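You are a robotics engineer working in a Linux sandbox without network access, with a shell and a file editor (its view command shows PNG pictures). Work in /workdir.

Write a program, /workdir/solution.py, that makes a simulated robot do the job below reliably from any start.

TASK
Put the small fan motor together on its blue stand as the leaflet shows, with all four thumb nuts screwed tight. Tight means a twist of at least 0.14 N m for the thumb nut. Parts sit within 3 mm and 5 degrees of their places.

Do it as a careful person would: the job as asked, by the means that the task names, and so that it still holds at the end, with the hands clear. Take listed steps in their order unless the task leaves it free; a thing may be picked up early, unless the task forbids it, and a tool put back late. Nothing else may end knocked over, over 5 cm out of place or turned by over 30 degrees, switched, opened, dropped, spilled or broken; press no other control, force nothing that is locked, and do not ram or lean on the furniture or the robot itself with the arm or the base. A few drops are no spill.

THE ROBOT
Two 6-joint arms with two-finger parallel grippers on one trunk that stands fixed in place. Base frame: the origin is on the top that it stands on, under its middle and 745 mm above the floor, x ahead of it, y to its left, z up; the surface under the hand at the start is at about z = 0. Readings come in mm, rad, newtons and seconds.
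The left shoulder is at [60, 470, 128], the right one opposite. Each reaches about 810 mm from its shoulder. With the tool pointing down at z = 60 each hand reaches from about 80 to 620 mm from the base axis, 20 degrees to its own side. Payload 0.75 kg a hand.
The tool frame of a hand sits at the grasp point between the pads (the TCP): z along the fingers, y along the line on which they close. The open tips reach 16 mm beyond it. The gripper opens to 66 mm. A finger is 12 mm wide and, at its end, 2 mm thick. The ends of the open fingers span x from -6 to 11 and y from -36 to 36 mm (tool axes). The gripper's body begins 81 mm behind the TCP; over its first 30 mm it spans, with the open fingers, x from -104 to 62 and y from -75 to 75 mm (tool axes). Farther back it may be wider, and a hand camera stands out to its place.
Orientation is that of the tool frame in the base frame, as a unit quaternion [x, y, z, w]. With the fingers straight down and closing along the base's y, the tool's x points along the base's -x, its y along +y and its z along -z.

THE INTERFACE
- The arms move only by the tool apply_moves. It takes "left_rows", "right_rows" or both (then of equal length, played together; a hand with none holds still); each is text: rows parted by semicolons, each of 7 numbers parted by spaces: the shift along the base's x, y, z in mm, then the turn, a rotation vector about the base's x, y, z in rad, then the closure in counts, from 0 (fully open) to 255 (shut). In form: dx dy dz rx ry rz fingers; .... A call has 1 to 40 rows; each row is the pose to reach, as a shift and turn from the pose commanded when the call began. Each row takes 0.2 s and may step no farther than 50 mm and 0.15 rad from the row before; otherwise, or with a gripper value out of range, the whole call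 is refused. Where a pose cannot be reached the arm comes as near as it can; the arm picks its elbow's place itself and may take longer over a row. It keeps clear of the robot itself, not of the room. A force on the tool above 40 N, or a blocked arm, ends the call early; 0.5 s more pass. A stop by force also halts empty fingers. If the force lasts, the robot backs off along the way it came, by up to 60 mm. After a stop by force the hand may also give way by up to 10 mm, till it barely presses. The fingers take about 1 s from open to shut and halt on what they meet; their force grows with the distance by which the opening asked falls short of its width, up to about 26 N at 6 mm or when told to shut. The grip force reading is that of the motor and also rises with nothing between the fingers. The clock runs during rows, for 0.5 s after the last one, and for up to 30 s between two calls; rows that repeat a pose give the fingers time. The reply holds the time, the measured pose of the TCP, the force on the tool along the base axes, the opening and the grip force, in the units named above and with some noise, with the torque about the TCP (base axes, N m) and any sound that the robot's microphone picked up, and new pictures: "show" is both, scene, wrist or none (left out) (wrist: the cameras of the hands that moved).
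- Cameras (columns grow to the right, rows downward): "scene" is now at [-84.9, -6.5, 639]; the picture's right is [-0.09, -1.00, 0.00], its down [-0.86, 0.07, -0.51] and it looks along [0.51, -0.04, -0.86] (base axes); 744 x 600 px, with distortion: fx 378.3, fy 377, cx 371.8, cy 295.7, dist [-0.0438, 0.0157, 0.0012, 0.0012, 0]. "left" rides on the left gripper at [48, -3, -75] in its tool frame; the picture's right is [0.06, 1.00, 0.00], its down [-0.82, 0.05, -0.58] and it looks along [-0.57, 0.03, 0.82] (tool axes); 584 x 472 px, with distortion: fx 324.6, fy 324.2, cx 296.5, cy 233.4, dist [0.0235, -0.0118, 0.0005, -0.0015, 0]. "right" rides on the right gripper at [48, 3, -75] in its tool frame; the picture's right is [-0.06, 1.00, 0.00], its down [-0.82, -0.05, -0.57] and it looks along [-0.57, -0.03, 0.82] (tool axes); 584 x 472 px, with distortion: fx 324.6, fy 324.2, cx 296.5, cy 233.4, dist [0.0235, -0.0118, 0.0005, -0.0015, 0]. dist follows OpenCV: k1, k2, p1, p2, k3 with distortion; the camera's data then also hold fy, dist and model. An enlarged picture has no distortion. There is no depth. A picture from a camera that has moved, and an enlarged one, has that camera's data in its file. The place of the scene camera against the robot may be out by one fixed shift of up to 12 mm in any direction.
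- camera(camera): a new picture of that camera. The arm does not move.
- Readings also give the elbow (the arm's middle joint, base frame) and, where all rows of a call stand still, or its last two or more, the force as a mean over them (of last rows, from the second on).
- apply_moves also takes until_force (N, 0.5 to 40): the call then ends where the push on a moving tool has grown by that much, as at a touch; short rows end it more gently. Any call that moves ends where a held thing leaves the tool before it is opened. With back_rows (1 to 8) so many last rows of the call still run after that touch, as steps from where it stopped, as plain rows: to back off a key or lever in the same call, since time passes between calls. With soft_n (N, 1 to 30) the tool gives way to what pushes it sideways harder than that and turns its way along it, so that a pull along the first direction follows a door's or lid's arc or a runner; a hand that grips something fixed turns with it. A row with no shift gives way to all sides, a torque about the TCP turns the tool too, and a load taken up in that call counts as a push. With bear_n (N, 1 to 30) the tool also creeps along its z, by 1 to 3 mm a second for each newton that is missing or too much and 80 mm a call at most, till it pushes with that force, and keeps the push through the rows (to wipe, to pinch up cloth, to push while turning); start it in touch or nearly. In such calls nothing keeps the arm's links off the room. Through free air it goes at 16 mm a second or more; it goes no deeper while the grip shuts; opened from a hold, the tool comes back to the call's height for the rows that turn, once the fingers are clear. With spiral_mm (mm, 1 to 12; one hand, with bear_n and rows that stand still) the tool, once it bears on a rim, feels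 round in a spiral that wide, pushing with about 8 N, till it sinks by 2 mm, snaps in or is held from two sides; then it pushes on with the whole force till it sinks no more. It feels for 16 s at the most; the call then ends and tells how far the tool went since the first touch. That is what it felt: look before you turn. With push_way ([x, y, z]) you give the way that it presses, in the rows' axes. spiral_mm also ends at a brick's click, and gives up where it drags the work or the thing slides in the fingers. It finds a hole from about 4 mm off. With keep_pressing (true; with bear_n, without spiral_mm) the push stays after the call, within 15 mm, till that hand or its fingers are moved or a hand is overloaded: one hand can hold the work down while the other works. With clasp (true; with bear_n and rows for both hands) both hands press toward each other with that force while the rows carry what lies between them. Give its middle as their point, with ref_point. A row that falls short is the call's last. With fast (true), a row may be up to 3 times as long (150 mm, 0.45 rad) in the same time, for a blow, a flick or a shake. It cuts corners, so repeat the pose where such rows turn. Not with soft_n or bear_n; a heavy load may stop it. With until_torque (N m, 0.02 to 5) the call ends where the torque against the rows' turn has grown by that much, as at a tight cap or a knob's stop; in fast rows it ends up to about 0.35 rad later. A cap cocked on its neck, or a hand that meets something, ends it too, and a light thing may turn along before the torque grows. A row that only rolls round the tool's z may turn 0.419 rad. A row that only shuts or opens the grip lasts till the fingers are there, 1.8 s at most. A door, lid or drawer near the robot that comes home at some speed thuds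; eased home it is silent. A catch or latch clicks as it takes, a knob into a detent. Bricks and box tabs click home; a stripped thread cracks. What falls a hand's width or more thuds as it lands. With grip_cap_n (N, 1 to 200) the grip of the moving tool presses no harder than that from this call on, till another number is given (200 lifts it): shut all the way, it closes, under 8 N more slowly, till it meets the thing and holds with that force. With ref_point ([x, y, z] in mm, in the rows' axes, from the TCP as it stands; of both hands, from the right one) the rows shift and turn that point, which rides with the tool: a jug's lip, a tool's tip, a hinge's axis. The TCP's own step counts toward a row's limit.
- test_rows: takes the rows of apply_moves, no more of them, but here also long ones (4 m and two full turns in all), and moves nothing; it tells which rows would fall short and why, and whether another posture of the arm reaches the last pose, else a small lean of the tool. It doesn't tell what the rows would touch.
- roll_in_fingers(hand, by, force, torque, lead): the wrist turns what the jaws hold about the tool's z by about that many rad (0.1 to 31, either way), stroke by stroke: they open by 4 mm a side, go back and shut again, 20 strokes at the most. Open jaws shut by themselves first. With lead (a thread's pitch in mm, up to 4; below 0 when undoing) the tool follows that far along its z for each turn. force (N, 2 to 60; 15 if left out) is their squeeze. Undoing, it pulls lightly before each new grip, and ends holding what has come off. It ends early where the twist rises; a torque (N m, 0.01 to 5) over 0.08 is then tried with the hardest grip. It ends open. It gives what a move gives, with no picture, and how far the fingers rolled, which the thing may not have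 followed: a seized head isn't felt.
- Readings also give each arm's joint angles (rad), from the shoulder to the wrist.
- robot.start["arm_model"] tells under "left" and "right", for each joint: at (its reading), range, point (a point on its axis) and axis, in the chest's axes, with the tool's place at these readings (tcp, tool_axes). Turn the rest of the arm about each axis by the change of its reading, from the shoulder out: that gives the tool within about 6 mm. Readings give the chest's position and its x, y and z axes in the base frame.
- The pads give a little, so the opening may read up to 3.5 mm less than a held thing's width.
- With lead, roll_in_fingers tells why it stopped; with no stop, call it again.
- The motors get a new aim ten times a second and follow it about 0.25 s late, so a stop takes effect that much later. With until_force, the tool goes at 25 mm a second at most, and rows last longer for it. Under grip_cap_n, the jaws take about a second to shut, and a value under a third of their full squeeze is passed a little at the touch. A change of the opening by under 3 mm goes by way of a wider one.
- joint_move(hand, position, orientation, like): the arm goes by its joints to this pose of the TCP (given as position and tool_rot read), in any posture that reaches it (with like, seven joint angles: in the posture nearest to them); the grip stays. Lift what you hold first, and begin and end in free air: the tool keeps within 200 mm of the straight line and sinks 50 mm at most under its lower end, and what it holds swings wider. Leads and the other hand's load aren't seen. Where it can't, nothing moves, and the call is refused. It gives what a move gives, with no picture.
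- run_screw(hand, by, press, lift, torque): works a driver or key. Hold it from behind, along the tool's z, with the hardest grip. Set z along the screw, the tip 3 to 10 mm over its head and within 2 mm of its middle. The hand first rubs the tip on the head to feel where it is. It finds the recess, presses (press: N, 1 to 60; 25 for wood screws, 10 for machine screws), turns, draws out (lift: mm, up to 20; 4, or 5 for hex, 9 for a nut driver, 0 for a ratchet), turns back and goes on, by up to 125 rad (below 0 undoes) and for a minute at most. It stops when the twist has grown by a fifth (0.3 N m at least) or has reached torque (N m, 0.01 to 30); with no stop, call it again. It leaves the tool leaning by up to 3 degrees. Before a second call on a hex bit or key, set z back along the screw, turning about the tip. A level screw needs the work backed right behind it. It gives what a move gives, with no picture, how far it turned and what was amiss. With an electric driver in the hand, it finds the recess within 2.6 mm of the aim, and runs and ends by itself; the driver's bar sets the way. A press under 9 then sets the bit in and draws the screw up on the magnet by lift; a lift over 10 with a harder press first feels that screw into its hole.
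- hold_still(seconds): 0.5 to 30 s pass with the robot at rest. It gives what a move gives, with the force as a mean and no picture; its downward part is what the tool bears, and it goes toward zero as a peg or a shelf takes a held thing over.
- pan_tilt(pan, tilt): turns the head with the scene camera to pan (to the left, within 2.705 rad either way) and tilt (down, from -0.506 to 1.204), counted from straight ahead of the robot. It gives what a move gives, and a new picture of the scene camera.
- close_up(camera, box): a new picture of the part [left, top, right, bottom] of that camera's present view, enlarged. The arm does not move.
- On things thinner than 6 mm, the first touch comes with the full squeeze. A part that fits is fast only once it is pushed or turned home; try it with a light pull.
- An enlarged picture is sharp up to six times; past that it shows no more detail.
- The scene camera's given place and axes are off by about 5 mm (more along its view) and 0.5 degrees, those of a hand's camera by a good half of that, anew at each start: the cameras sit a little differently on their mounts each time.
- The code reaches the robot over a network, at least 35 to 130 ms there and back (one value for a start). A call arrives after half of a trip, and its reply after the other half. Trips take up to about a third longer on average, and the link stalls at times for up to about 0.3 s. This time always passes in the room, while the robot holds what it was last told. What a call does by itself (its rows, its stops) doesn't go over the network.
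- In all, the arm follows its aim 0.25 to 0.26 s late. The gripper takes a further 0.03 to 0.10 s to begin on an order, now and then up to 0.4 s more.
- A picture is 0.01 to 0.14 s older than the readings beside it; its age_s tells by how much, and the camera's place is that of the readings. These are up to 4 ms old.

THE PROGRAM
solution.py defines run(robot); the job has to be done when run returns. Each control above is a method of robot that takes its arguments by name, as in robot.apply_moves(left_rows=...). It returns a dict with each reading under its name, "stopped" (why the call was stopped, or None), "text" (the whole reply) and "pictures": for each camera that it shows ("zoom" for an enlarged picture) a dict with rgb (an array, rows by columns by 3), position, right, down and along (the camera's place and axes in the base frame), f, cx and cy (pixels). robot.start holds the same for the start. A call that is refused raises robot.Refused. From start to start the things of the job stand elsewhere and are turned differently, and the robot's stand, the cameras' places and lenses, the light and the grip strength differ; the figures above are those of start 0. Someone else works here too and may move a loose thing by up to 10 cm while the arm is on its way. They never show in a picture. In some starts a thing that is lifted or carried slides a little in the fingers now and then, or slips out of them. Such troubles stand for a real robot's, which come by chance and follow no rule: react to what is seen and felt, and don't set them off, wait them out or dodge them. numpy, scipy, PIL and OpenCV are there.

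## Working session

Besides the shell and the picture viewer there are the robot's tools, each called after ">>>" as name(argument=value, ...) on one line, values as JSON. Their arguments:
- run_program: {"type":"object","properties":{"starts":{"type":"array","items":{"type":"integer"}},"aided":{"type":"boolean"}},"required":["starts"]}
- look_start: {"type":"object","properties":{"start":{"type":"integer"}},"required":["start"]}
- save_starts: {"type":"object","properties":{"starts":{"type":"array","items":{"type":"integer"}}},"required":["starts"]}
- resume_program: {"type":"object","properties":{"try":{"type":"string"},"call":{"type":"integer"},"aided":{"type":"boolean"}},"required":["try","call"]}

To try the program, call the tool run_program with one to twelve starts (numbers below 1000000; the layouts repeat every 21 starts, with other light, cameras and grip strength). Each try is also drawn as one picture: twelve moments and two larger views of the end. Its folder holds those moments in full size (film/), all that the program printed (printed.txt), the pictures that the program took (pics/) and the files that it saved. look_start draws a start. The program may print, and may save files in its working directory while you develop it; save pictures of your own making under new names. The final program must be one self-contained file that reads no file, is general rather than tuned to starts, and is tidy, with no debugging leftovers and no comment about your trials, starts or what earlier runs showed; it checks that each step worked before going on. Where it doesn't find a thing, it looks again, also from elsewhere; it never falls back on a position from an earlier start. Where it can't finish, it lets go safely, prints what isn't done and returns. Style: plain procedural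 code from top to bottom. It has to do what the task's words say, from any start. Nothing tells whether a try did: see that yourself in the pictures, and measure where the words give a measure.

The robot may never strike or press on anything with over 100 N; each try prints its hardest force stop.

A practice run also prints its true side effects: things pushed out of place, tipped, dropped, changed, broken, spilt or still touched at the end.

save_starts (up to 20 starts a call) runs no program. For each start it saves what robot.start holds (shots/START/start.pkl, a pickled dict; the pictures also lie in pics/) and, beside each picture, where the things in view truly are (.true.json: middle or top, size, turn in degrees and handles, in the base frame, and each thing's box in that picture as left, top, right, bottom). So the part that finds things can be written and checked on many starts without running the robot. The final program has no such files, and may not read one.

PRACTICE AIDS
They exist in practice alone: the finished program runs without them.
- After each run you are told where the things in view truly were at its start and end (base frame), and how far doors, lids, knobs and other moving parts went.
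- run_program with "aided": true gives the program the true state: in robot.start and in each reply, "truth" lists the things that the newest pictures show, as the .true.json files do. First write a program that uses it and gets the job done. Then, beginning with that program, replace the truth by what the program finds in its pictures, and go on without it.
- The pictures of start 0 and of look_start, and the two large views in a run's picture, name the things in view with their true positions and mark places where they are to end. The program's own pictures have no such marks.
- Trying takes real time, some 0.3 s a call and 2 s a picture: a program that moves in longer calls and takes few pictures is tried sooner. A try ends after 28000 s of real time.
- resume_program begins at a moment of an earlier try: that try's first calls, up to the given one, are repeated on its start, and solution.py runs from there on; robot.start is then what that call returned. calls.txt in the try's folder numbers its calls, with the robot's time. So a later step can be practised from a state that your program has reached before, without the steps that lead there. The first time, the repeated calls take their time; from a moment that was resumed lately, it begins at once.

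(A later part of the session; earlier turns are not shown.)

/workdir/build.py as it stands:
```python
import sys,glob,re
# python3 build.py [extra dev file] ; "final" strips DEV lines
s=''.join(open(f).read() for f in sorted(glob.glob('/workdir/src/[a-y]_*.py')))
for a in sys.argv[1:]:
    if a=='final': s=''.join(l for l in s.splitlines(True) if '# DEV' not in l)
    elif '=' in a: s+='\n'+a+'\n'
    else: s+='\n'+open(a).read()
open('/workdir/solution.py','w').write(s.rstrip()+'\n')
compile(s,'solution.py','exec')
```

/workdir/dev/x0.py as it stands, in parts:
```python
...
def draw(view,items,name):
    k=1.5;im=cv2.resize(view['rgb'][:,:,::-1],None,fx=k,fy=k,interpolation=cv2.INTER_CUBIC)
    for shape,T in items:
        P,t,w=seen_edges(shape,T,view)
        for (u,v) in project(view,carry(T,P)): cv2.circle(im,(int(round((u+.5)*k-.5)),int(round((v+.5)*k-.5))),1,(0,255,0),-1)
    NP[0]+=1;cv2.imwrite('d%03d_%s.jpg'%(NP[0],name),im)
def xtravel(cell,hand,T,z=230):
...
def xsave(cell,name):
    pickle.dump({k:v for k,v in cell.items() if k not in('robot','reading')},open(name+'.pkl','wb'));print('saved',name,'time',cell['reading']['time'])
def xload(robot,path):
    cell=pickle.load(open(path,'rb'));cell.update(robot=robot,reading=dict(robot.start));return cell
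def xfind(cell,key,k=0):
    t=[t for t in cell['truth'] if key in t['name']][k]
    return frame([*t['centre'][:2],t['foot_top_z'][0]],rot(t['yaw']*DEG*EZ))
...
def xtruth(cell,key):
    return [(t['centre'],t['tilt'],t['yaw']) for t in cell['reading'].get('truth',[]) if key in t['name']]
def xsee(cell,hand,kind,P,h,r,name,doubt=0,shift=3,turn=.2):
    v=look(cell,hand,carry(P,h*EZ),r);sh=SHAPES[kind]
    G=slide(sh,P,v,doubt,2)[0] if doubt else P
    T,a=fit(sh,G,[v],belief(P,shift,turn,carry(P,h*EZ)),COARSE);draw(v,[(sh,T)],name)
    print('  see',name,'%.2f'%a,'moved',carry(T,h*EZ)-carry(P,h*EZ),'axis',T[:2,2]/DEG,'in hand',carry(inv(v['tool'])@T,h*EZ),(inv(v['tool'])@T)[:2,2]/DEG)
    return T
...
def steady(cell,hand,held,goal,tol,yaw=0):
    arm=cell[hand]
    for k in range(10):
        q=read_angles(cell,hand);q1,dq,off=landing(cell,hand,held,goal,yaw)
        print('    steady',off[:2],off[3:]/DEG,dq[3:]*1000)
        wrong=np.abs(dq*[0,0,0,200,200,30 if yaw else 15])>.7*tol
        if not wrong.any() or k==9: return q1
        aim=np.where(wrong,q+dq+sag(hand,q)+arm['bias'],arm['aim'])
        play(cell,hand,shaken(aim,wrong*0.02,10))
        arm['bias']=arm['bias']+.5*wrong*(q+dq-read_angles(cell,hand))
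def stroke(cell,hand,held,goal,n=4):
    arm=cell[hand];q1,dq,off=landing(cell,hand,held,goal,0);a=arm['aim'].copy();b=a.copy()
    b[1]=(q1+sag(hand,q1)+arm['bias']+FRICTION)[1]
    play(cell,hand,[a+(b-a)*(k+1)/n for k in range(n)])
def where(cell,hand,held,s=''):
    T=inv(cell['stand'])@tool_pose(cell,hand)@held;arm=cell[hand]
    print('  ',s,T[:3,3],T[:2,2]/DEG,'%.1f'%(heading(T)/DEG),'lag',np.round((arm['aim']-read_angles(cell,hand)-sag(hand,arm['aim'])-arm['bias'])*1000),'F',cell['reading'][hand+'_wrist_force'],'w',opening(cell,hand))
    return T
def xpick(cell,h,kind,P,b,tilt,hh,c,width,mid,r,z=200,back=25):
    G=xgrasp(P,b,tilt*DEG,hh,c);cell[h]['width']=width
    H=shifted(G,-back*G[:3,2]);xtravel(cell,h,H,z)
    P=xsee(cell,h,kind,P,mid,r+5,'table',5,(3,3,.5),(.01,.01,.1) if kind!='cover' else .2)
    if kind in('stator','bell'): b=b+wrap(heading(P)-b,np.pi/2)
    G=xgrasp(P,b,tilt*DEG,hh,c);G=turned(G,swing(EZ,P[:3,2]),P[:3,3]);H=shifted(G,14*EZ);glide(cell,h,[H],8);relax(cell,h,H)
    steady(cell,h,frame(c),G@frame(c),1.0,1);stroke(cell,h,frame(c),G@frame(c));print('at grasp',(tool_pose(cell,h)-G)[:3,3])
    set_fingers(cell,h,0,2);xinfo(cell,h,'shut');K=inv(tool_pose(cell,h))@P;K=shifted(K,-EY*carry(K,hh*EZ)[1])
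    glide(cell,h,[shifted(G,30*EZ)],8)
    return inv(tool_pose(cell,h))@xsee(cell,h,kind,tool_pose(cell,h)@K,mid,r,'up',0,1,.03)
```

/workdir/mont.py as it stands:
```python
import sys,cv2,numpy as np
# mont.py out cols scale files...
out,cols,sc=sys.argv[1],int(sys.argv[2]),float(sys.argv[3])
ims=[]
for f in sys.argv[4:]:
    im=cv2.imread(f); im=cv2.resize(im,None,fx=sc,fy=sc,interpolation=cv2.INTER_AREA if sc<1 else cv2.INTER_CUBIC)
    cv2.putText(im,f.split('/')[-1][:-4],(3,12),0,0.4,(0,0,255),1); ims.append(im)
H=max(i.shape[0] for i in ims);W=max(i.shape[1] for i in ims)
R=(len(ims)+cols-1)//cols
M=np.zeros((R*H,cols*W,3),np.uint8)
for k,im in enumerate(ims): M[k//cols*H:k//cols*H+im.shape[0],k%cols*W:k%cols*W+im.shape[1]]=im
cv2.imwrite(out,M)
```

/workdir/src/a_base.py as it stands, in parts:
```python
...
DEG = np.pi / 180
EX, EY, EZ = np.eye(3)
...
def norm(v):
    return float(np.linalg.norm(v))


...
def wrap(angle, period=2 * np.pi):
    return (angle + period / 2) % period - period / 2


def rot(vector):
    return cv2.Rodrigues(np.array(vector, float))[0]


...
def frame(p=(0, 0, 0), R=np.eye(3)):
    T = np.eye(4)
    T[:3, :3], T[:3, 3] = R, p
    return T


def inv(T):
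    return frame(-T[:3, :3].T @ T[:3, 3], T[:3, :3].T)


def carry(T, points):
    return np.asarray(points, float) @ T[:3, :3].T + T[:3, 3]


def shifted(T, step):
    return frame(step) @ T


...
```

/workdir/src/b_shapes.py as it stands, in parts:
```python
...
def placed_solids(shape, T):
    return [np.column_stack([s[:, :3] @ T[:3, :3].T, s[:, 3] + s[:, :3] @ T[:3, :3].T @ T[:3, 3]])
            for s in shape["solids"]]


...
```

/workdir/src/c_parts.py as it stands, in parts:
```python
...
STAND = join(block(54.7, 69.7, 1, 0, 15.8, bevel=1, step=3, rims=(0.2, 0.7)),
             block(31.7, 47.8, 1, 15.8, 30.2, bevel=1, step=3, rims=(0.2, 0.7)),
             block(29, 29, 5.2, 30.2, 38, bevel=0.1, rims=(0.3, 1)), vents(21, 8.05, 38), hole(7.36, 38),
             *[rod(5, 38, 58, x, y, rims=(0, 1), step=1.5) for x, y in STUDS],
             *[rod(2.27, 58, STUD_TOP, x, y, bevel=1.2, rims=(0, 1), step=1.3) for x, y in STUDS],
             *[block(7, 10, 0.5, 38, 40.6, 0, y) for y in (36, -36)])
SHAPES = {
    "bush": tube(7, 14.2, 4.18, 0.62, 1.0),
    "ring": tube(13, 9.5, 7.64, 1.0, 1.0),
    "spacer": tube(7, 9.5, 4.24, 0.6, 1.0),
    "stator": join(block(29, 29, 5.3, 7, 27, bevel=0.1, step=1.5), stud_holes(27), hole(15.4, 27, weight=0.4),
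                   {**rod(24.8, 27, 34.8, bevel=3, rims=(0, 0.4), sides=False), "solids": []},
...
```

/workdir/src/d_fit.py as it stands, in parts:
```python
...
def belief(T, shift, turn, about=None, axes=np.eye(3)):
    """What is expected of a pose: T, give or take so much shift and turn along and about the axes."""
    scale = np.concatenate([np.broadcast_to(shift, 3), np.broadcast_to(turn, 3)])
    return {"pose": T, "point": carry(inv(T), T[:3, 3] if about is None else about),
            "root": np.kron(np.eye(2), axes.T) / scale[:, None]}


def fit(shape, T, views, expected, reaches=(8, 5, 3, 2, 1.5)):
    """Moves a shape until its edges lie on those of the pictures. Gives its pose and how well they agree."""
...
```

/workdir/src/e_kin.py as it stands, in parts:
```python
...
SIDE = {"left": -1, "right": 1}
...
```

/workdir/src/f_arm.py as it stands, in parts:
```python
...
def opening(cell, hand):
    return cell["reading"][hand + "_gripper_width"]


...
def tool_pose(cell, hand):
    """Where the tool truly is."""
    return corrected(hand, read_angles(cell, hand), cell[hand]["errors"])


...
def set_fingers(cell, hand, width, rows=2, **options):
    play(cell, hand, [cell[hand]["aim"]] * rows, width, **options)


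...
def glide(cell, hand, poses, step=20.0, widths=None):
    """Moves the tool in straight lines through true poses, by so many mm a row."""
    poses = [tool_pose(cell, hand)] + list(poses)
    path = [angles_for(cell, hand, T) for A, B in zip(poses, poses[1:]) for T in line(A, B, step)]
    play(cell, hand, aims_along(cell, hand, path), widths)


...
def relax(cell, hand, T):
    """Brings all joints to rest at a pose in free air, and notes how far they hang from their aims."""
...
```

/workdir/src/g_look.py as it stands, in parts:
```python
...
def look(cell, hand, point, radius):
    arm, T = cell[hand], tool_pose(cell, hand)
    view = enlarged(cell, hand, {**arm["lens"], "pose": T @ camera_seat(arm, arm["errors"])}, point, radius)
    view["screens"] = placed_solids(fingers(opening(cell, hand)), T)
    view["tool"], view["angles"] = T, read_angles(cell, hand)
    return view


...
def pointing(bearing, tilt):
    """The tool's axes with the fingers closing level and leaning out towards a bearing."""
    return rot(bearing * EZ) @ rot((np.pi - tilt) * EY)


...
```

>>> resume_program(try="010_start0", call=21, aided=true)

```text
start 0: the program ran to its end; ended at 227 s after 77 calls; force stops 0; side effects: none; picture: runs/012_start0/film.png
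truly, at the start (base frame, mm): bronze bush middle [421.0, 113.0, 16.0], turned 125.0 degrees; felt oil ring middle [482.0, 20.0, 14.0], turned -1.0 degrees; bronze bush middle [459.0, 61.0, 16.0], turned 116.0 degrees; felt oil ring middle [261.0, 268.0, 14.0], turned -3.0 degrees; copper wound stator middle [278.0, 175.0, 26.0], turned 3.0 degrees; rotor middle [178.0, -207.0, 59.0], turned 99.0 degrees; shaft spacer middle [452.0, 359.0, 5.0], turned 79.0 degrees; end bell middle [101.0, 72.0, 9.0], turned 11.0 degrees; round vented cover middle [479.0, -285.0, 19.0], turned -72.0 degrees; thumb nut middle [275.0, 90.0, 20.0], turned 87.0 degrees; thumb nut middle [489.0, -110.0, 20.0], turned 100.0 degrees; thumb nut middle [292.0, -235.0, 20.0], turned -117.0 degrees; thumb nut middle [446.0, -29.0, 20.0], turned 162.0 degrees; motor stand middle [353.0, 20.0, 68.0], turned -90.0 degrees; motor parts board middle [363.0, 20.0, 13.0], turned -90.0 degrees; motor leaflet middle [621.0, 17.0, 133.0], turned -93.0 degrees
truly, at the end (base frame, mm): bronze bush middle [353.0, 20.0, 50.0], turned 121.0 degrees; bronze bush middle [459.0, 61.0, 16.0], turned 116.0 degrees; felt oil ring middle [353.0, 21.0, 52.0], turned -2.0 degrees; copper wound stator middle [278.0, 175.0, 26.0], turned 3.0 degrees; rotor middle [178.0, -207.0, 59.0], turned 99.0 degrees; shaft spacer middle [452.0, 359.0, 5.0], turned 79.0 degrees; end bell middle [101.0, 72.0, 9.0], turned 11.0 degrees; round vented cover middle [479.0, -285.0, 19.0], turned -72.0 degrees; thumb nut middle [275.0, 90.0, 20.0], turned 87.0 degrees; thumb nut middle [489.0, -110.0, 20.0], turned 100.0 degrees; thumb nut middle [292.0, -235.0, 20.0], turned -117.0 degrees; thumb nut middle [446.0, -29.0, 20.0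], turned 162.0 degrees; motor stand middle [353.0, 20.0, 68.0], turned -90.0 degrees; motor parts board middle [363.0, 20.0, 13.0], turned -90.0 degrees; motor leaflet middle [621.0, 17.0, 133.0], turned -93.0 degrees
.37]
  see done 0.50 moved [-0.73  1.44  1.42] axis [-0.12 -0.23] in hand [24.42 -0.04 37.92] [-31.37   0.33]
[-0.71  1.47 35.42  1.  ] [([353.0, 20.0, 50.0], 0, 125.0), ([459.0, 61.0, 16.0], 0, 116.0)]
  see table 0.82 moved [ 0.29  0.41 -0.29] axis [-0.01  0.06] in hand [ 4.   -1.72 40.74] [-32.7    0.27]
    steady [ 4.92 -4.1 ] [-2.   -2.09  0.28] [ -2.57 -46.16   6.07]
    steady [-0.91  0.09] [-0.92 -0.77 -0.05] [ 40.91   5.29 -40.24]
    steady [-0.02 -0.72] [-1.17 -0.99 -0.27] [ 31.14  -3.76 -34.4 ]
    steady [-1.15 -0.24] [-0.99 -0.63 -0.22] [ 77.35   4.48 -78.25]
    steady [0.47 0.45] [-1.07 -1.    0.19] [-42.44  -0.18  44.7 ]
    steady [0.01 0.02] [-1.15 -0.92  0.27] [-2.97  0.    8.39]
at grasp [ 0.24 -0.6  -0.03]
   shut w 24.6 gf 26.1 F [-0.1, -0.1, 1.6] M [0.06, 0.05, 0.04] t 188.5 []
  see up 0.77 moved [ 0.21 -0.19 -0.04] axis [-1.49  1.  ] in hand [ 6.14  0.02 14.35] [-31.79  -0.48]
stand left 0.78 [ 0.3  -0.39 -0.29] [-0.04 -0.06 -0.05]
   100 [ -2.22  -1.41 101.93] [0.31 0.57] -4.0 lag [ -3.  16.   5. -21.   3.  18.] F [-0.3, -0.2, 2.2] w 24.6
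   80 [-2.5  -1.6  81.38] [0.38 0.66] -4.3 lag [ -1.  16.   3. -29.   7.  28.] F [0.1, -0.2, 1.8] w 24.6
   60 [-1.46 -1.32 61.13] [0.18 0.29] -3.8 lag [  1.  13.   9. -13.  -1.  11.] F [0.6, -1.0, 1.0] w 24.6
   55 [-1.6  -1.   57.22] [0.21 0.13] -4.0 lag [ -4.  15.  11. -18.  -7.  18.] F [-1.2, 1.2, 4.1] w 24.6
   relaxed [-3.   -1.54 53.89] [0.35 0.17] -4.1 lag [-1. -0. -1. -6.  2.  6.] F [0.9, 1.1, -0.6] w 24.6
0.6880040126434582 [ 0.14 -0.   -0.07]
  see hover 0.51 moved [ 0.2  -0.18 -0.08] axis [0.23 0.13] in hand [ 5.96  0.03 14.56] [-31.75  -0.59]
    steady [3.3  1.08] [-0.41 -0.55  0.49] [-34.07  -1.69  49.26]
    steady [-0.77 -0.67] [-0.3  -0.27 -1.17] [  9.07  -1.89 -14.88]
    steady [ 0.52 -0.03] [-0.17 -0.44 -0.99] [-4.41 -1.41 -0.4 ]
    steady [0.92 0.05] [-0.16 -0.46 -1.09] [-8.46 -1.82  4.88]
    steady [ 0.12 -0.09] [-0.25 -0.28 -0.61] [-0.82 -0.72 -0.1 ]
   stroke [-0.1   0.8  40.77] [ 0.62 -0.91] -2.9 lag [ 0. 15.  0. -2. -0.  9.] F [0.2, 1.6, 1.2] w 24.6
   stroke [ 0.42  0.94 37.48] [ 0.53 -1.14] -2.9 lag [ 0. 19. -1.  5.  4.  4.] F [-1.7, 3.5, 4.8] w 24.6
  see in 0.57 moved [-0.08  0.1   0.09] axis [ 0.39 -0.91] in hand [ 6.02  0.05 14.42] [-31.54  -0.51]
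  see done 0.58 moved [-0.19  0.61 -0.75] axis [-0.23  0.17] in hand [19.3   0.55 38.77] [-30.07  -0.21]
[-0.17  0.59 37.25  1.  ] [([482.0, 20.0, 14.0], 0, -1.0), ([353.0, 21.0, 52.0], 0, -2.0)]
saved s1 time 227.2
```

```bash
cd /workdir; d=$(ls -d runs/*|tail -1); head -28 $d/printed.txt; python3 mont.py view/a.png 6 0.36 $d/d*.jpg
```

```text
  see table 0.55 moved [ 0.84 -0.38  0.19] axis [-0.12  0.13] in hand [ 3.76 -1.53 40.83] [-32.62  -0.01]
    steady [ 1.29 -2.33] [-1.24 -1.02 -0.15] [ 12.43 -16.64 -12.66]
    steady [0.58 0.97] [-0.32 -0.93  0.02] [-18.85   1.59  14.61]
    steady [-0.51  0.37] [-0.52 -0.65 -0.32] [ 1.87  4.09 -7.73]
    steady [-0.12  0.76] [-0.52 -0.65  0.07] [-8.16  4.03  7.83]
    steady [ 0.14 -0.6 ] [-0.88 -0.7  -0.05] [ 5.64 -3.43 -5.21]
    steady [ 0.26 -0.94] [-0.91 -0.85 -0.18] [  8.44  -5.55 -10.34]
    steady [0.06 0.87] [-0.2  -0.76 -0.33] [-11.33   3.69   2.05]
    steady [0.42 0.31] [-0.57 -0.77  0.08] [-8.65 -0.6   8.2 ]
    steady [0.05 0.17] [-0.56 -0.7   0.07] [-2.83  0.53  3.23]
at grasp [ 0.62 -0.73  3.15]
   shut w 13.2 gf 26.0 F [-1.9, 2.1, 2.7] M [-0.09, -0.03, 0.03] t 108.7 []
  see up 0.81 moved [-0.33  0.3  -0.14] axis [-1.4   0.84] in hand [ 6.55 -0.04 15.28] [-31.77   0.21]
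stand left 0.81 [-0.04 -0.31 -0.1 ] [-0.04  0.02 -0.01]
   100 [  0.91   0.82 101.02] [-0.53 -0.11] 129.8 lag [-1. 15.  4.  2.  2. 11.] F [0.1, -1.0, 1.3] w 13.2
   80 [ 0.63  0.73 82.3 ] [-0.51 -0.21] 129.8 lag [ 3. 16.  7.  2. -4. 12.] F [-0.6, 0.0, 2.6] w 13.2
   60 [ 0.39  0.17 62.79] [-0.66 -0.23] 129.7 lag [ 1. 16.  8.  6. -4. 10.] F [0.6, -0.6, 2.2] w 13.2
   45 [ 1.52  1.23 47.6 ] [-0.82 -0.18] 129.9 lag [-2. 17.  4. 15. -1.  1.] F [0.2, -0.2, 1.4] w 13.2
   relaxed [ 0.19  0.56 44.01] [-0.3  -0.66] 129.5 lag [ 0. -1.  1. -0. -2.  8.] F [1.0, -1.3, -0.1] w 13.2
0.6745236328985451 [0.28 0.43 0.01]
  see hover 0.40 moved [-0.16  0.25  0.2 ] axis [-0.59 -0.26] in hand [ 6.68  0.01 14.95] [-31.36   0.28]
    steady [ 0.67 -1.1 ] [-0.84  0.25  0.85] [-6.03 -6.5  30.17]
    steady [-0.73 -0.68] [-0.33  0.35 -0.13] [ 7.44 -1.73  2.32]
    steady [0.13 0.29] [-0.05  0.05 -0.27] [-2.18  1.28  6.24]
    steady [-0.65 -0.31] [-0.24  0.22 -0.35] [ 6.25 -0.1   0.42]
    steady [-0.27 -0.2 ] [-0.14  0.02 -0.55] [ 2.84 -0.4  -1.21]
    steady [0.43 0.33] [-0.02 -0.14 -0.34] [-4.84  0.81  5.13]
    steady [-0.49  0.66] [ 0.14  0.1  -0.3 ] [ 3.44  4.41 -3.51]
```

View /workdir/view/a.png

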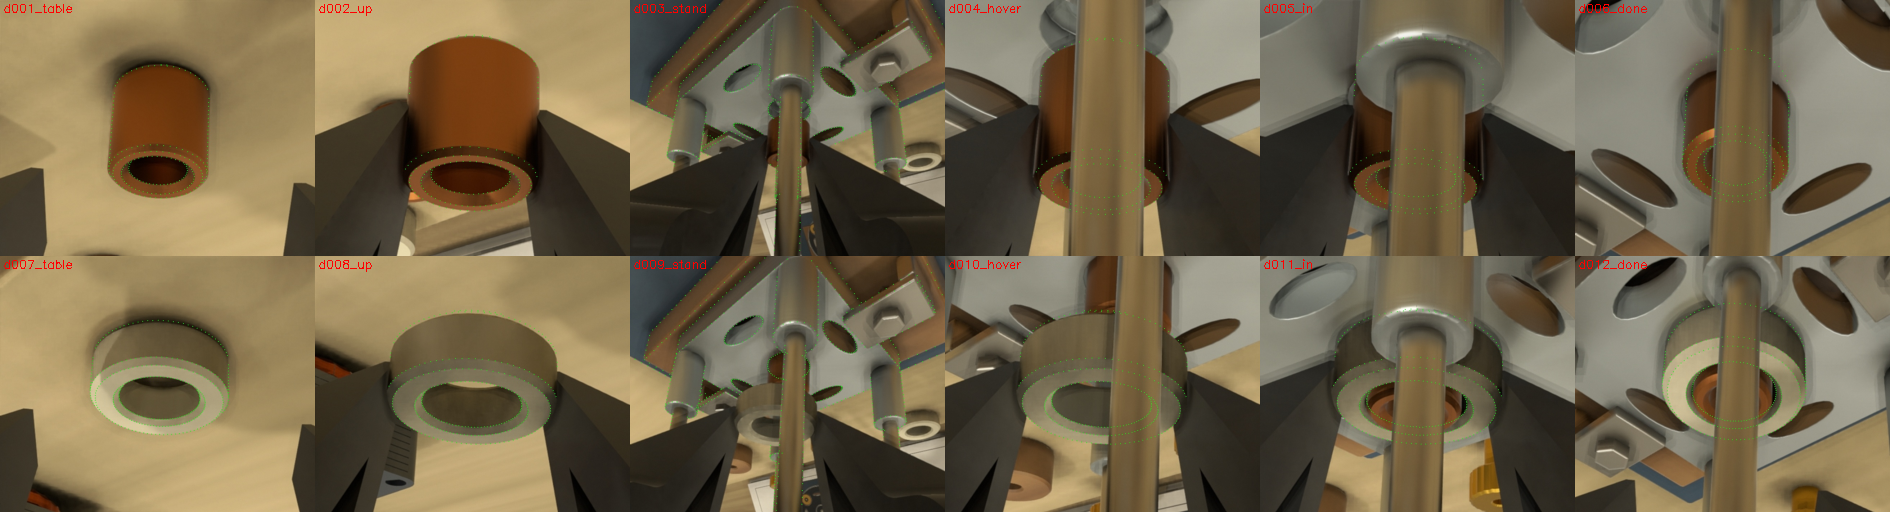

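```bash
cd /workdir && tail -2 runs/012_start0/calls.txt; cat >> dev/x0.py <<'E'
def xput(cell,h,kind,K,bearing,stages,z1,mid,r,xy=(0,0),yaw=0,zin=135,zt=170,release=True):
    S=cell['stand'];c=S[:3,3]+[*xy,0]
    def at(z):
        T=frame(c+z*EZ)@inv(K);a=wrap(bearing*DEG+np.pi/2-np.arctan2(T[1,1],T[0,1]))
        if yaw: a=a-wrap(a,np.pi/2)
        return frame(c+z*EZ,rot(a*EZ))
    xtravel(cell,h,at(zin)@inv(K),zt);where(cell,h,K,'over')
    for z0,zn in zip(stages,list(stages[1:])+[None]):
        glide(cell,h,[at(z0+7)@inv(K)],8);where(cell,h,K,'hover')
        if z0==stages[0]:
            relax(cell,h,at(z0+8)@inv(K));where(cell,h,K,'relaxed')
        v=look(cell,h,carry(S,70*EZ),80);v['screens']+=placed_solids(SHAPES[kind],v['tool']@K)+cell.get('built',[]);T,a=fit(STAND,S,[v],belief(S,2,.003,carry(S,45*EZ)));draw(v,[(STAND,T)],'stand')
        d=carry(T,z0*EZ)-carry(S,z0*EZ);print('  stand %.2f'%a,d)
        if a<.5: d*=0
        if z0==152:
            R=xsee(cell,h,'rotor',frame(S[:3,3]+34*EZ),100,25,'shaft',0,1.5,.02,placed_solids(SHAPES[kind],v['tool']@K)+cell['built']);d=(carry(R,118*EZ)-carry(S,152*EZ))*[1,1,0]
        K=inv(tool_pose(cell,h))@xsee(cell,h,kind,tool_pose(cell,h)@K,mid,r,'hover',0,1,.03,placed_solids(STAND,S))
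        steady(cell,h,K,shifted(at(z0),d),.5,yaw);stroke(cell,h,K,shifted(at(z0-7),d));where(cell,h,K,'stroke')
    glide(cell,h,[at(z1)@inv(K)],4);where(cell,h,K,'down')
    stroke(cell,h,K,at(z1-5));where(cell,h,K,'stroke')
    xsee(cell,h,kind,tool_pose(cell,h)@K,mid,r,'in',0,1,.03,placed_solids(STAND,S))
    if not release: return K
    stroke(cell,h,K,at(z1+4));set_fingers(cell,h,opening(cell,h)+8)
    T=tool_pose(cell,h);glide(cell,h,[shifted(T,30*EZ)],8);P=xsee(cell,h,kind,at(z1),mid,r+5,'done',0,3,.1,placed_solids(STAND,S)+cell.get('built',[]));print(kind,'DONE',inv(S)@P[:,3],xtruth(cell,kind))
    cell['built']=cell.get('built',[])+(placed_solids(SHAPES[kind],P) if kind!='rotor' else [])
    glide(cell,h,[shifted(T,max(30,195-T[2,3])*EZ)],15)
E
python3 - <<'E'
s=open('/workdir/dev/x0.py').read()
s=s.replace("shift=3,turn=.2):\n    v=look(cell,hand,carry(P,h*EZ),r);","shift=3,turn=.2,screens=[]):\n    v=look(cell,hand,carry(P,h*EZ),r);v['screens']+=screens;")
s=s.replace("steady(cell,h,frame(c),G@frame(c),1.0,1)","steady(cell,h,frame(c),G@frame(c),2.0,1)")
s=s.replace("        print('    steady',off[:2],off[3:]/DEG,dq[3:]*1000)\n","").replace("if not wrong.any() or k==9: return q1","if not wrong.any() or k==9 or (norm(off[:2])<tol and abs(off[5])*yaw<.012): print('    steady',k,off[:2],off[3:]/DEG);return q1")
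s=s.replace("print('saved',name,'time'","print('saved',name,'time'")
open('/workdir/dev/x0.py','w').write(s)
E
cat > dev/x1.py <<'E'
def park(cell,h): xtravel(cell,h,frame([250,-430*SIDE[h],300],pointing(0,0)))
def run(robot):
    cell=xload(robot,'/workdir/runs/012_start0/s1.pkl');h='left';S=cell['stand']
    K=xpick(cell,h,'stator',xfind(cell,'stator'),-87*DEG,10,17,(3.45,0,10),66,20,45)
    xput(cell,h,'stator',K,-90,[111],51,20,42,yaw=1,zin=125);park(cell,h);xsave(cell,'s2')
    h='right'
    K=xpick(cell,h,'rotor',xfind(cell,'rotor'),60*DEG,20,100,(3.45,0,10),40,59,65,z=220,back=35)
    xput(cell,h,'rotor',K,59,[54],34,59,65,zin=125,zt=250);park(cell,h);xsave(cell,'s3')
E
python3 build.py dev/x0.py dev/x1.py
```

```text
97 225.1 s close_up
98 227.2 s apply_moves
```

>>> resume_program(try="012_start0", call=98, aided=true)

```text
start 0: the program ran to its end; ended at 351 s after 56 calls; force stops 0; side effects: none; picture: runs/013_start0/film.png
truly, at the start (base frame, mm): bronze bush middle [421.0, 113.0, 16.0], turned 125.0 degrees; felt oil ring middle [482.0, 20.0, 14.0], turned -1.0 degrees; bronze bush middle [459.0, 61.0, 16.0], turned 116.0 degrees; felt oil ring middle [261.0, 268.0, 14.0], turned -3.0 degrees; copper wound stator middle [278.0, 175.0, 26.0], turned 3.0 degrees; rotor middle [178.0, -207.0, 59.0], turned 99.0 degrees; shaft spacer middle [452.0, 359.0, 5.0], turned 79.0 degrees; end bell middle [101.0, 72.0, 9.0], turned 11.0 degrees; round vented cover middle [479.0, -285.0, 19.0], turned -72.0 degrees; thumb nut middle [275.0, 90.0, 20.0], turned 87.0 degrees; thumb nut middle [489.0, -110.0, 20.0], turned 100.0 degrees; thumb nut middle [292.0, -235.0, 20.0], turned -117.0 degrees; thumb nut middle [446.0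, -29.0, 20.0], turned 162.0 degrees; motor stand middle [353.0, 20.0, 68.0], turned -90.0 degrees; motor parts board middle [363.0, 20.0, 13.0], turned -90.0 degrees; motor leaflet middle [621.0, 17.0, 133.0], turned -93.0 degrees
truly, at the end (base frame, mm): bronze bush middle [353.0, 20.0, 50.0], turned 119.0 degrees; felt oil ring middle [482.0, 20.0, 14.0], turned -1.0 degrees; bronze bush middle [459.0, 61.0, 16.0], turned 116.0 degrees; copper wound stator middle [353.0, 20.0, 77.0], turned 0.0 degrees; rotor middle [353.0, 21.0, 103.0], turned 97.0 degrees; shaft spacer middle [452.0, 359.0, 5.0], turned 79.0 degrees; end bell middle [101.0, 72.0, 9.0], turned 11.0 degrees; round vented cover middle [479.0, -285.0, 19.0], turned -71.0 degrees; thumb nut middle [275.0, 90.0, 20.0], turned 87.0 degrees; thumb nut middle [489.0, -110.0, 20.0], turned 100.0 degrees; thumb nut middle [292.0, -235.0, 20.0], turned -117.0 degrees; thumb nut middle [446.0, -29.0, 20.0], turned 162.0 degrees; yellow t-shirt middle [311.0, 558.0, 32.0], its own corners (two of the hem, then the upper outer ends) [[290.0, 615.0, 1.0], [337.0, 565.0, 1.0], [301.0, 452.0, 4.0], [275.0, 530.0, 1.0]], the middle of its top edge [278.0, 543.0, 59.0], 18% lying open
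-2.3, -1.7] w 58.0
   hover [ -0.66   1.04 117.56] [-0.05 -0.16] -0.3 lag [ 2. 14.  1.  5. -1.  3.] F [0.5, -0.8, -2.1] w 58.0
   relaxed [ -0.61   1.47 114.  ] [ 0.27 -0.64] -0.3 lag [-0. -2. -3.  1. -0.  2.] F [-0.4, 0.3, -4.3] w 57.7
  stand 0.62 [-0.07 -0.51 -0.06]
  see hover 0.82 moved [ 0.02 -0.05 -3.02] axis [1.11 0.53] in hand [ 3.42  0.   10.25] [-7.79  0.12]
    steady 3 [-0.09 -0.09] [ 0.9  -0.9   0.51]
   stroke [ -0.41  -0.31 106.88] [1.12 0.53] -0.5 lag [-1. 18. -6.  1.  2. -0.] F [-2.6, 3.1, -3.6] w 57.7
   down [ 0.01 -0.21 53.45] [0.06 0.09] 0.1 lag [ 3. 13. 13. -5. -9.  2.] F [0.9, -0.1, -1.5] w 57.7
   stroke [-0.25  0.22 50.87] [-0.02  0.01] 0.1 lag [ 2. 25.  5. -3. -0.  1.] F [-0.4, 1.8, 5.8] w 57.7
  see in 0.66 moved [-0.02  0.08  0.08] axis [-0.07 -0.07] in hand [ 3.49 -0.02 10.15] [-7.87  0.07]
  see done 0.68 moved [-0.37  0.25 -0.23] axis [-0.07  0.06] in hand [ 8.3  -1.46 41.16] [-7.89  0.43]
stator DONE [-0.35  0.23 50.77  1.  ] [([353.0, 20.0, 77.0], 0, 0.0)]
saved s2 time 288.7
  see table 0.66 moved [ 0.65  0.89 -0.13] axis [-0.16 -0.26] in hand [15.83 -0.89 83.87] [-18.93  -0.2 ]
    steady 0 [-0.23  1.33] [ 2.92 -0.96  0.18]
at grasp [-0.18  0.59 -0.56]
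   shut w 7.5 gf 26.0 F [0.0, -1.3, 3.2] M [-0.1, 0.02, 0.02] t 302.5 []
  see up 0.64 moved [ 0.03 -0.49 -0.12] axis [-1.93 -2.98] in hand [15.51 -0.07 48.51] [-16.61   0.17]
   over [  0.43   1.24 124.21] [-0.24 -0.25] 100.3 lag [ -3.  21. -31.   3.  20.   2.] F [-3.1, -6.5, -4.0] w 7.5
   hover [-0.66 -0.17 53.13] [0.59 0.26] 99.8 lag [  0. -20.  -2.  -4.   7.   3.] F [4.2, 8.0, 0.4] w 7.5
   relaxed [-1.08  1.08 57.32] [0.29 0.02] 100.2 lag [ 0. -2. -3. -2.  4.  2.] F [2.9, 5.2, 0.1] w 7.5
  stand 0.72 [-0.44  0.08 -0.68]
  see hover 0.68 moved [ 0.05  0.05 -1.09] axis [0.97 1.18] in hand [15.76 -0.1  49.57] [-17.89   0.18]
    steady 3 [ 0.38 -0.11] [ 1.43 -1.05 -0.17]
   stroke [-0.55  0.35 51.17] [1.14 1.64] 100.1 lag [ 0. 17.  9.  2. -2. -1.] F [-2.4, -2.7, 3.4] w 7.5
   down [ 0.15 -0.12 32.82] [-0.08  0.21] 100.1 lag [  1. -14.  10.  -1.  -3.   5.] F [3.7, 6.2, 1.1] w 7.5
   stroke [ 0.54  0.38 32.72] [-0.28  0.1 ] 100.1 lag [ 0. 19.  6.  2.  2.  3.] F [-1.6, -5.2, 3.2] w 7.5
  see in 0.61 moved [-0.45 -0.59  0.35] axis [0.   0.33] in hand [16.34 -0.02 49.  ] [-18.21   0.05]
  see done 0.70 moved [0.27 1.21 0.69] axis [-1.14 -1.48] in hand [25.15 -0.64 74.2 ] [-16.6   0.4]
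rotor DONE [ 1.44  2.74 34.72  1.  ] [([353.0, 21.0, 103.0], 0, 97.0)]
saved s3 time 351.1
```

```bash
cd /workdir; d=$(ls -d runs/*|tail -1); head -16 $d/printed.txt; tail -1 $d/calls.txt; python3 mont.py view/a.png 6 0.36 $d/d*.jpg
```

```text
  see table 0.81 moved [-0.03  0.03 -0.32] axis [-0.06  0.02] in hand [ 2.45 -0.61 33.96] [-9.97  0.08]
    steady 1 [-0.27 -0.05] [-1.03 -0.69  0.21]
at grasp [ 0.3  -0.25  0.29]
   shut w 58.0 gf 26.0 F [-1.2, 3.2, 2.6] M [-0.12, 0.02, 0.03] t 243.1 []
  see up 0.81 moved [-0.03 -0.15  0.  ] axis [-0.58  0.69] in hand [ 3.03 -0.07  7.25] [-8.96 -0.7 ]
   over [ -0.35   1.25 126.06] [-0.04 -0.15] -0.1 lag [ 3.  3.  6. -0. -6. -1.] F [1.7, -2.3, -1.7] w 58.0
   hover [ -0.66   1.04 117.56] [-0.05 -0.16] -0.3 lag [ 2. 14.  1.  5. -1.  3.] F [0.5, -0.8, -2.1] w 58.0
   relaxed [ -0.61   1.47 114.  ] [ 0.27 -0.64] -0.3 lag [-0. -2. -3.  1. -0.  2.] F [-0.4, 0.3, -4.3] w 57.7
  stand 0.62 [-0.07 -0.51 -0.06]
  see hover 0.82 moved [ 0.02 -0.05 -3.02] axis [1.11 0.53] in hand [ 3.42  0.   10.25] [-7.79  0.12]
    steady 3 [-0.09 -0.09] [ 0.9  -0.9   0.51]
   stroke [ -0.41  -0.31 106.88] [1.12 0.53] -0.5 lag [-1. 18. -6.  1.  2. -0.] F [-2.6, 3.1, -3.6] w 57.7
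   down [ 0.01 -0.21 53.45] [0.06 0.09] 0.1 lag [ 3. 13. 13. -5. -9.  2.] F [0.9, -0.1, -1.5] w 57.7
   stroke [-0.25  0.22 50.87] [-0.02  0.01] 0.1 lag [ 2. 25.  5. -3. -0.  1.] F [-0.4, 1.8, 5.8] w 57.7
  see in 0.66 moved [-0.02  0.08  0.08] axis [-0.07 -0.07] in hand [ 3.49 -0.02 10.15] [-7.87  0.07]
  see done 0.68 moved [-0.37  0.25 -0.23] axis [-0.07  0.06] in hand [ 8.3  -1.46 41.16] [-7.89  0.43]
154 351.1 s apply_moves
```

View /workdir/view/a.png

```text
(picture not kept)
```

```bash
cd /workdir
cat > dev/x1.py <<'E'
def park(cell,h): xtravel(cell,h,frame([250,-430*SIDE[h],300],pointing(0,0)))
def run(robot):
    cell=xload(robot,'/workdir/runs/013_start0/s3.pkl');h='left';S=cell['stand']
    K=xpick(cell,h,'spacer',xfind(cell,'spacer'),-15*DEG,35,6.5,(4.5,0,13),30,5,14)
    xput(cell,h,'spacer',K,-45,[152],88,5,14,zin=170,zt=200)
    K=xpick(cell,h,'bell',xfind(cell,'bell'),-79*DEG,10,14,(3.45,0,13),66,12,45)
    xput(cell,h,'bell',K,-90,[152,118],78,12,42,yaw=1,zin=165,zt=200)
    K=xpick(cell,h,'bush',xfind(cell,'bush',1),-45*DEG,15,10,(3.45,0,12),30,7,14)
    xput(cell,h,'bush',K,-50,[152,98],92,7,14,zin=170,zt=200)
    K=xpick(cell,h,'ring',xfind(cell,'ring',0),-45*DEG,15,6.5,(3.45,0,13),42,5,20)
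    xput(cell,h,'ring',K,-50,[106],96,5,20,zin=170,zt=200);park(cell,h)
    h='right'
    K=xpick(cell,h,'cover',shifted(xfind(cell,'cover'),4*EZ),18*DEG,20,20,(3.45,0,13),44,13,55,z=220,back=35)
    xput(cell,h,'cover',K,90,[140,118,108],96,13,55,yaw=1,zin=165,zt=210);park(cell,h);xsave(cell,'s4')
E
python3 build.py dev/x0.py dev/x1.py
```

```text
(no output)
```

>>> resume_program(try="013_start0", call=154, aided=true)

```text
start 0: the program ran to its end; ended at 642 s after 161 calls; force stops 0; side effects: none; picture: runs/014_start0/film.png
truly, at the start (base frame, mm): bronze bush middle [421.0, 113.0, 16.0], turned 125.0 degrees; felt oil ring middle [482.0, 20.0, 14.0], turned -1.0 degrees; bronze bush middle [459.0, 61.0, 16.0], turned 116.0 degrees; felt oil ring middle [261.0, 268.0, 14.0], turned -3.0 degrees; copper wound stator middle [278.0, 175.0, 26.0], turned 3.0 degrees; rotor middle [178.0, -207.0, 59.0], turned 99.0 degrees; shaft spacer middle [452.0, 359.0, 5.0], turned 79.0 degrees; end bell middle [101.0, 72.0, 9.0], turned 11.0 degrees; round vented cover middle [479.0, -285.0, 19.0], turned -72.0 degrees; thumb nut middle [275.0, 90.0, 20.0], turned 87.0 degrees; thumb nut middle [489.0, -110.0, 20.0], turned 100.0 degrees; thumb nut middle [292.0, -235.0, 20.0], turned -117.0 degrees; thumb nut middle [446.0, -29.0, 20.0], turned 162.0 degrees; motor stand middle [353.0, 20.0, 68.0], turned -90.0 degrees; motor parts board middle [363.0, 20.0, 13.0], turned -90.0 degrees; motor leaflet middle [621.0, 17.0, 133.0], turned -93.0 degrees
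truly, at the end (base frame, mm): bronze bush middle [353.0, 20.0, 50.0], turned 119.0 degrees; felt oil ring middle [353.0, 20.0, 110.0], turned -5.0 degrees; bronze bush middle [353.0, 20.0, 108.0], turned 112.0 degrees; felt oil ring middle [353.0, 20.0, 52.0], turned 0.0 degrees; copper wound stator middle [353.0, 20.0, 77.0], turned 0.0 degrees; rotor middle [353.0, 20.0, 103.0], turned 97.0 degrees; end bell middle [353.0, 20.0, 96.0], turned 0.0 degrees; round vented cover middle [353.0, 20.0, 118.0], turned 0.0 degrees; thumb nut middle [275.0, 90.0, 20.0], turned 87.0 degrees; thumb nut middle [489.0, -110.0, 20.0], turned 100.0 degrees; thumb nut middle [292.0, -235.0, 20.0], turned -117.0 degrees; thumb nut middle [446.0, -29.0, 20.0], turned 162.0 degrees; yellow t-shirt middle [311.0, 558.0, 32.0], its own corners (two of the hem, then the upper outer ends) [[290.0, 615.0, 1.0], [337.0, 565.0, 1.0], [301.0, 452.0, 4.0], [275.0, 530.0, 1.0]], the middle of its top edge [278.0, 543.0, 59.0], 18% lying open
3.41  -1.71]
  see done 0.72 moved [ 0.75 -0.05 -0.91] axis [-0.35  0.45] in hand [12.26  1.24 44.98] [-13.28  -2.04]
ring DONE [ 0.78 -0.09 95.09  1.  ] [([353.0, 21.0, 110.0], 0, -5.0), ([353.0, 20.0, 52.0], 0, 0.0)]
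  see table 0.76 moved [ 1.39 -0.22  4.29] axis [ 3.4  -9.35] in hand [ 5.34 -1.7  52.68] [-19.91 -10.01]
    steady 1 [-0.75 -0.05] [ 0.31 -1.02  0.14]
at grasp [ 0.96 -0.74  1.39]
   shut w 23.2 gf 26.5 F [-1.1, 0.1, 2.8] M [0.15, -0.15, -0.04] t 569.4 []
  see up 0.70 moved [-0.49 -0.07 -0.19] axis [ 2.41 -9.94] in hand [ 7.97  0.06 20.59] [-18.72  -0.12]
   over [ -1.67   1.01 167.34] [-0.11 -0.53] 0.0 lag [ 0. 15. -4. -0.  8. -3.] F [0.8, 3.0, 1.1] w 23.2
   hover [  0.02  -0.5  145.44] [-0.06 -0.03] -0.1 lag [-2. -6. -6. -2.  8. -4.] F [2.8, 3.0, 0.9] w 23.2
   relaxed [  0.41   0.6  151.33] [-0.22 -0.36] -0.2 lag [-0.  1.  1.  0.  1. -2.] F [0.8, 1.4, 0.0] w 23.2
  stand 0.31 [-0.55 -0.32 -0.67]
  see hover 0.69 moved [-0.02  0.    0.  ] axis [-0.19 -0.34] in hand [ 7.96  0.08 20.58] [-18.74  -0.14]
    steady 3 [0.35 0.02] [ 0.65 -0.54  0.2 ]
   stroke [  0.17   0.51 137.85] [0.5  0.63] -0.3 lag [ -0.  22. -13.  -2.   7.  -1.] F [-0.6, -1.4, -0.6] w 23.2
   hover [ -1.39  -1.34 119.95] [0.5  0.54] 0.2 lag [ -1. -16.   1.   0.  -4.   0.] F [4.2, 6.8, 1.1] w 23.2
  stand 0.38 [-0.65 -0.   -0.7 ]
  see hover 0.67 moved [-0.02  0.01 -0.01] axis [0.58 0.62] in hand [ 7.96  0.09 20.6 ] [-18.81  -0.22]
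    steady 2 [0.06 0.31] [ 0.39 -0.22 -0.23]
   stroke [ -0.27  -0.45 112.34] [0.64 1.11] 0.0 lag [-3. 10.  0.  3. -7. -4.] F [-2.9, -5.4, -1.5] w 23.2
   hover [ -0.74  -1.06 110.44] [0.45 0.62] 0.0 lag [ -2. -19.   9.   3.  -9.  -3.] F [5.0, 7.5, 0.4] w 23.2
  stand 0.45 [-0.46  0.72 -0.93]
  see hover 0.62 moved [ 0.02  0.08 -0.1 ] axis [0.42 0.18] in hand [ 7.91  0.07 20.72] [-18.39  -0.2 ]
    steady 6 [ 0.33 -0.24] [-0.2  -0.31 -0.09]
   stroke [  0.05  -0.03 104.64] [0.5 0.1] 0.1 lag [-1. 17. -2. -1. -0.  1.] F [-1.5, -2.1, -0.8] w 23.2
   down [ 0.07 -0.25 95.93] [-0.    0.28] 0.2 lag [  2. -15.  15.  -1. -10.  -2.] F [3.7, 5.5, 3.4] w 23.2
   stroke [ 0.22 -0.1  95.73] [-0.08  0.03] 0.1 lag [ 3. 23.  7. -2. -2. -1.] F [-2.8, -6.2, 5.9] w 23.2
  see in 0.57 moved [-0.06 -0.04  0.01] axis [0.14 0.19] in hand [ 7.96  0.13 20.7 ] [-18.55  -0.42]
  see done 0.59 moved [-0.02 -0.23 -0.02] axis [-0.08  0.32] in hand [16.46  0.03 47.22] [-18.51  -0.23]
cover DONE [-0.01 -0.3  95.98  1.  ] [([353.0, 20.0, 118.0], 0, 0.0)]
saved s4 time 641.5
```

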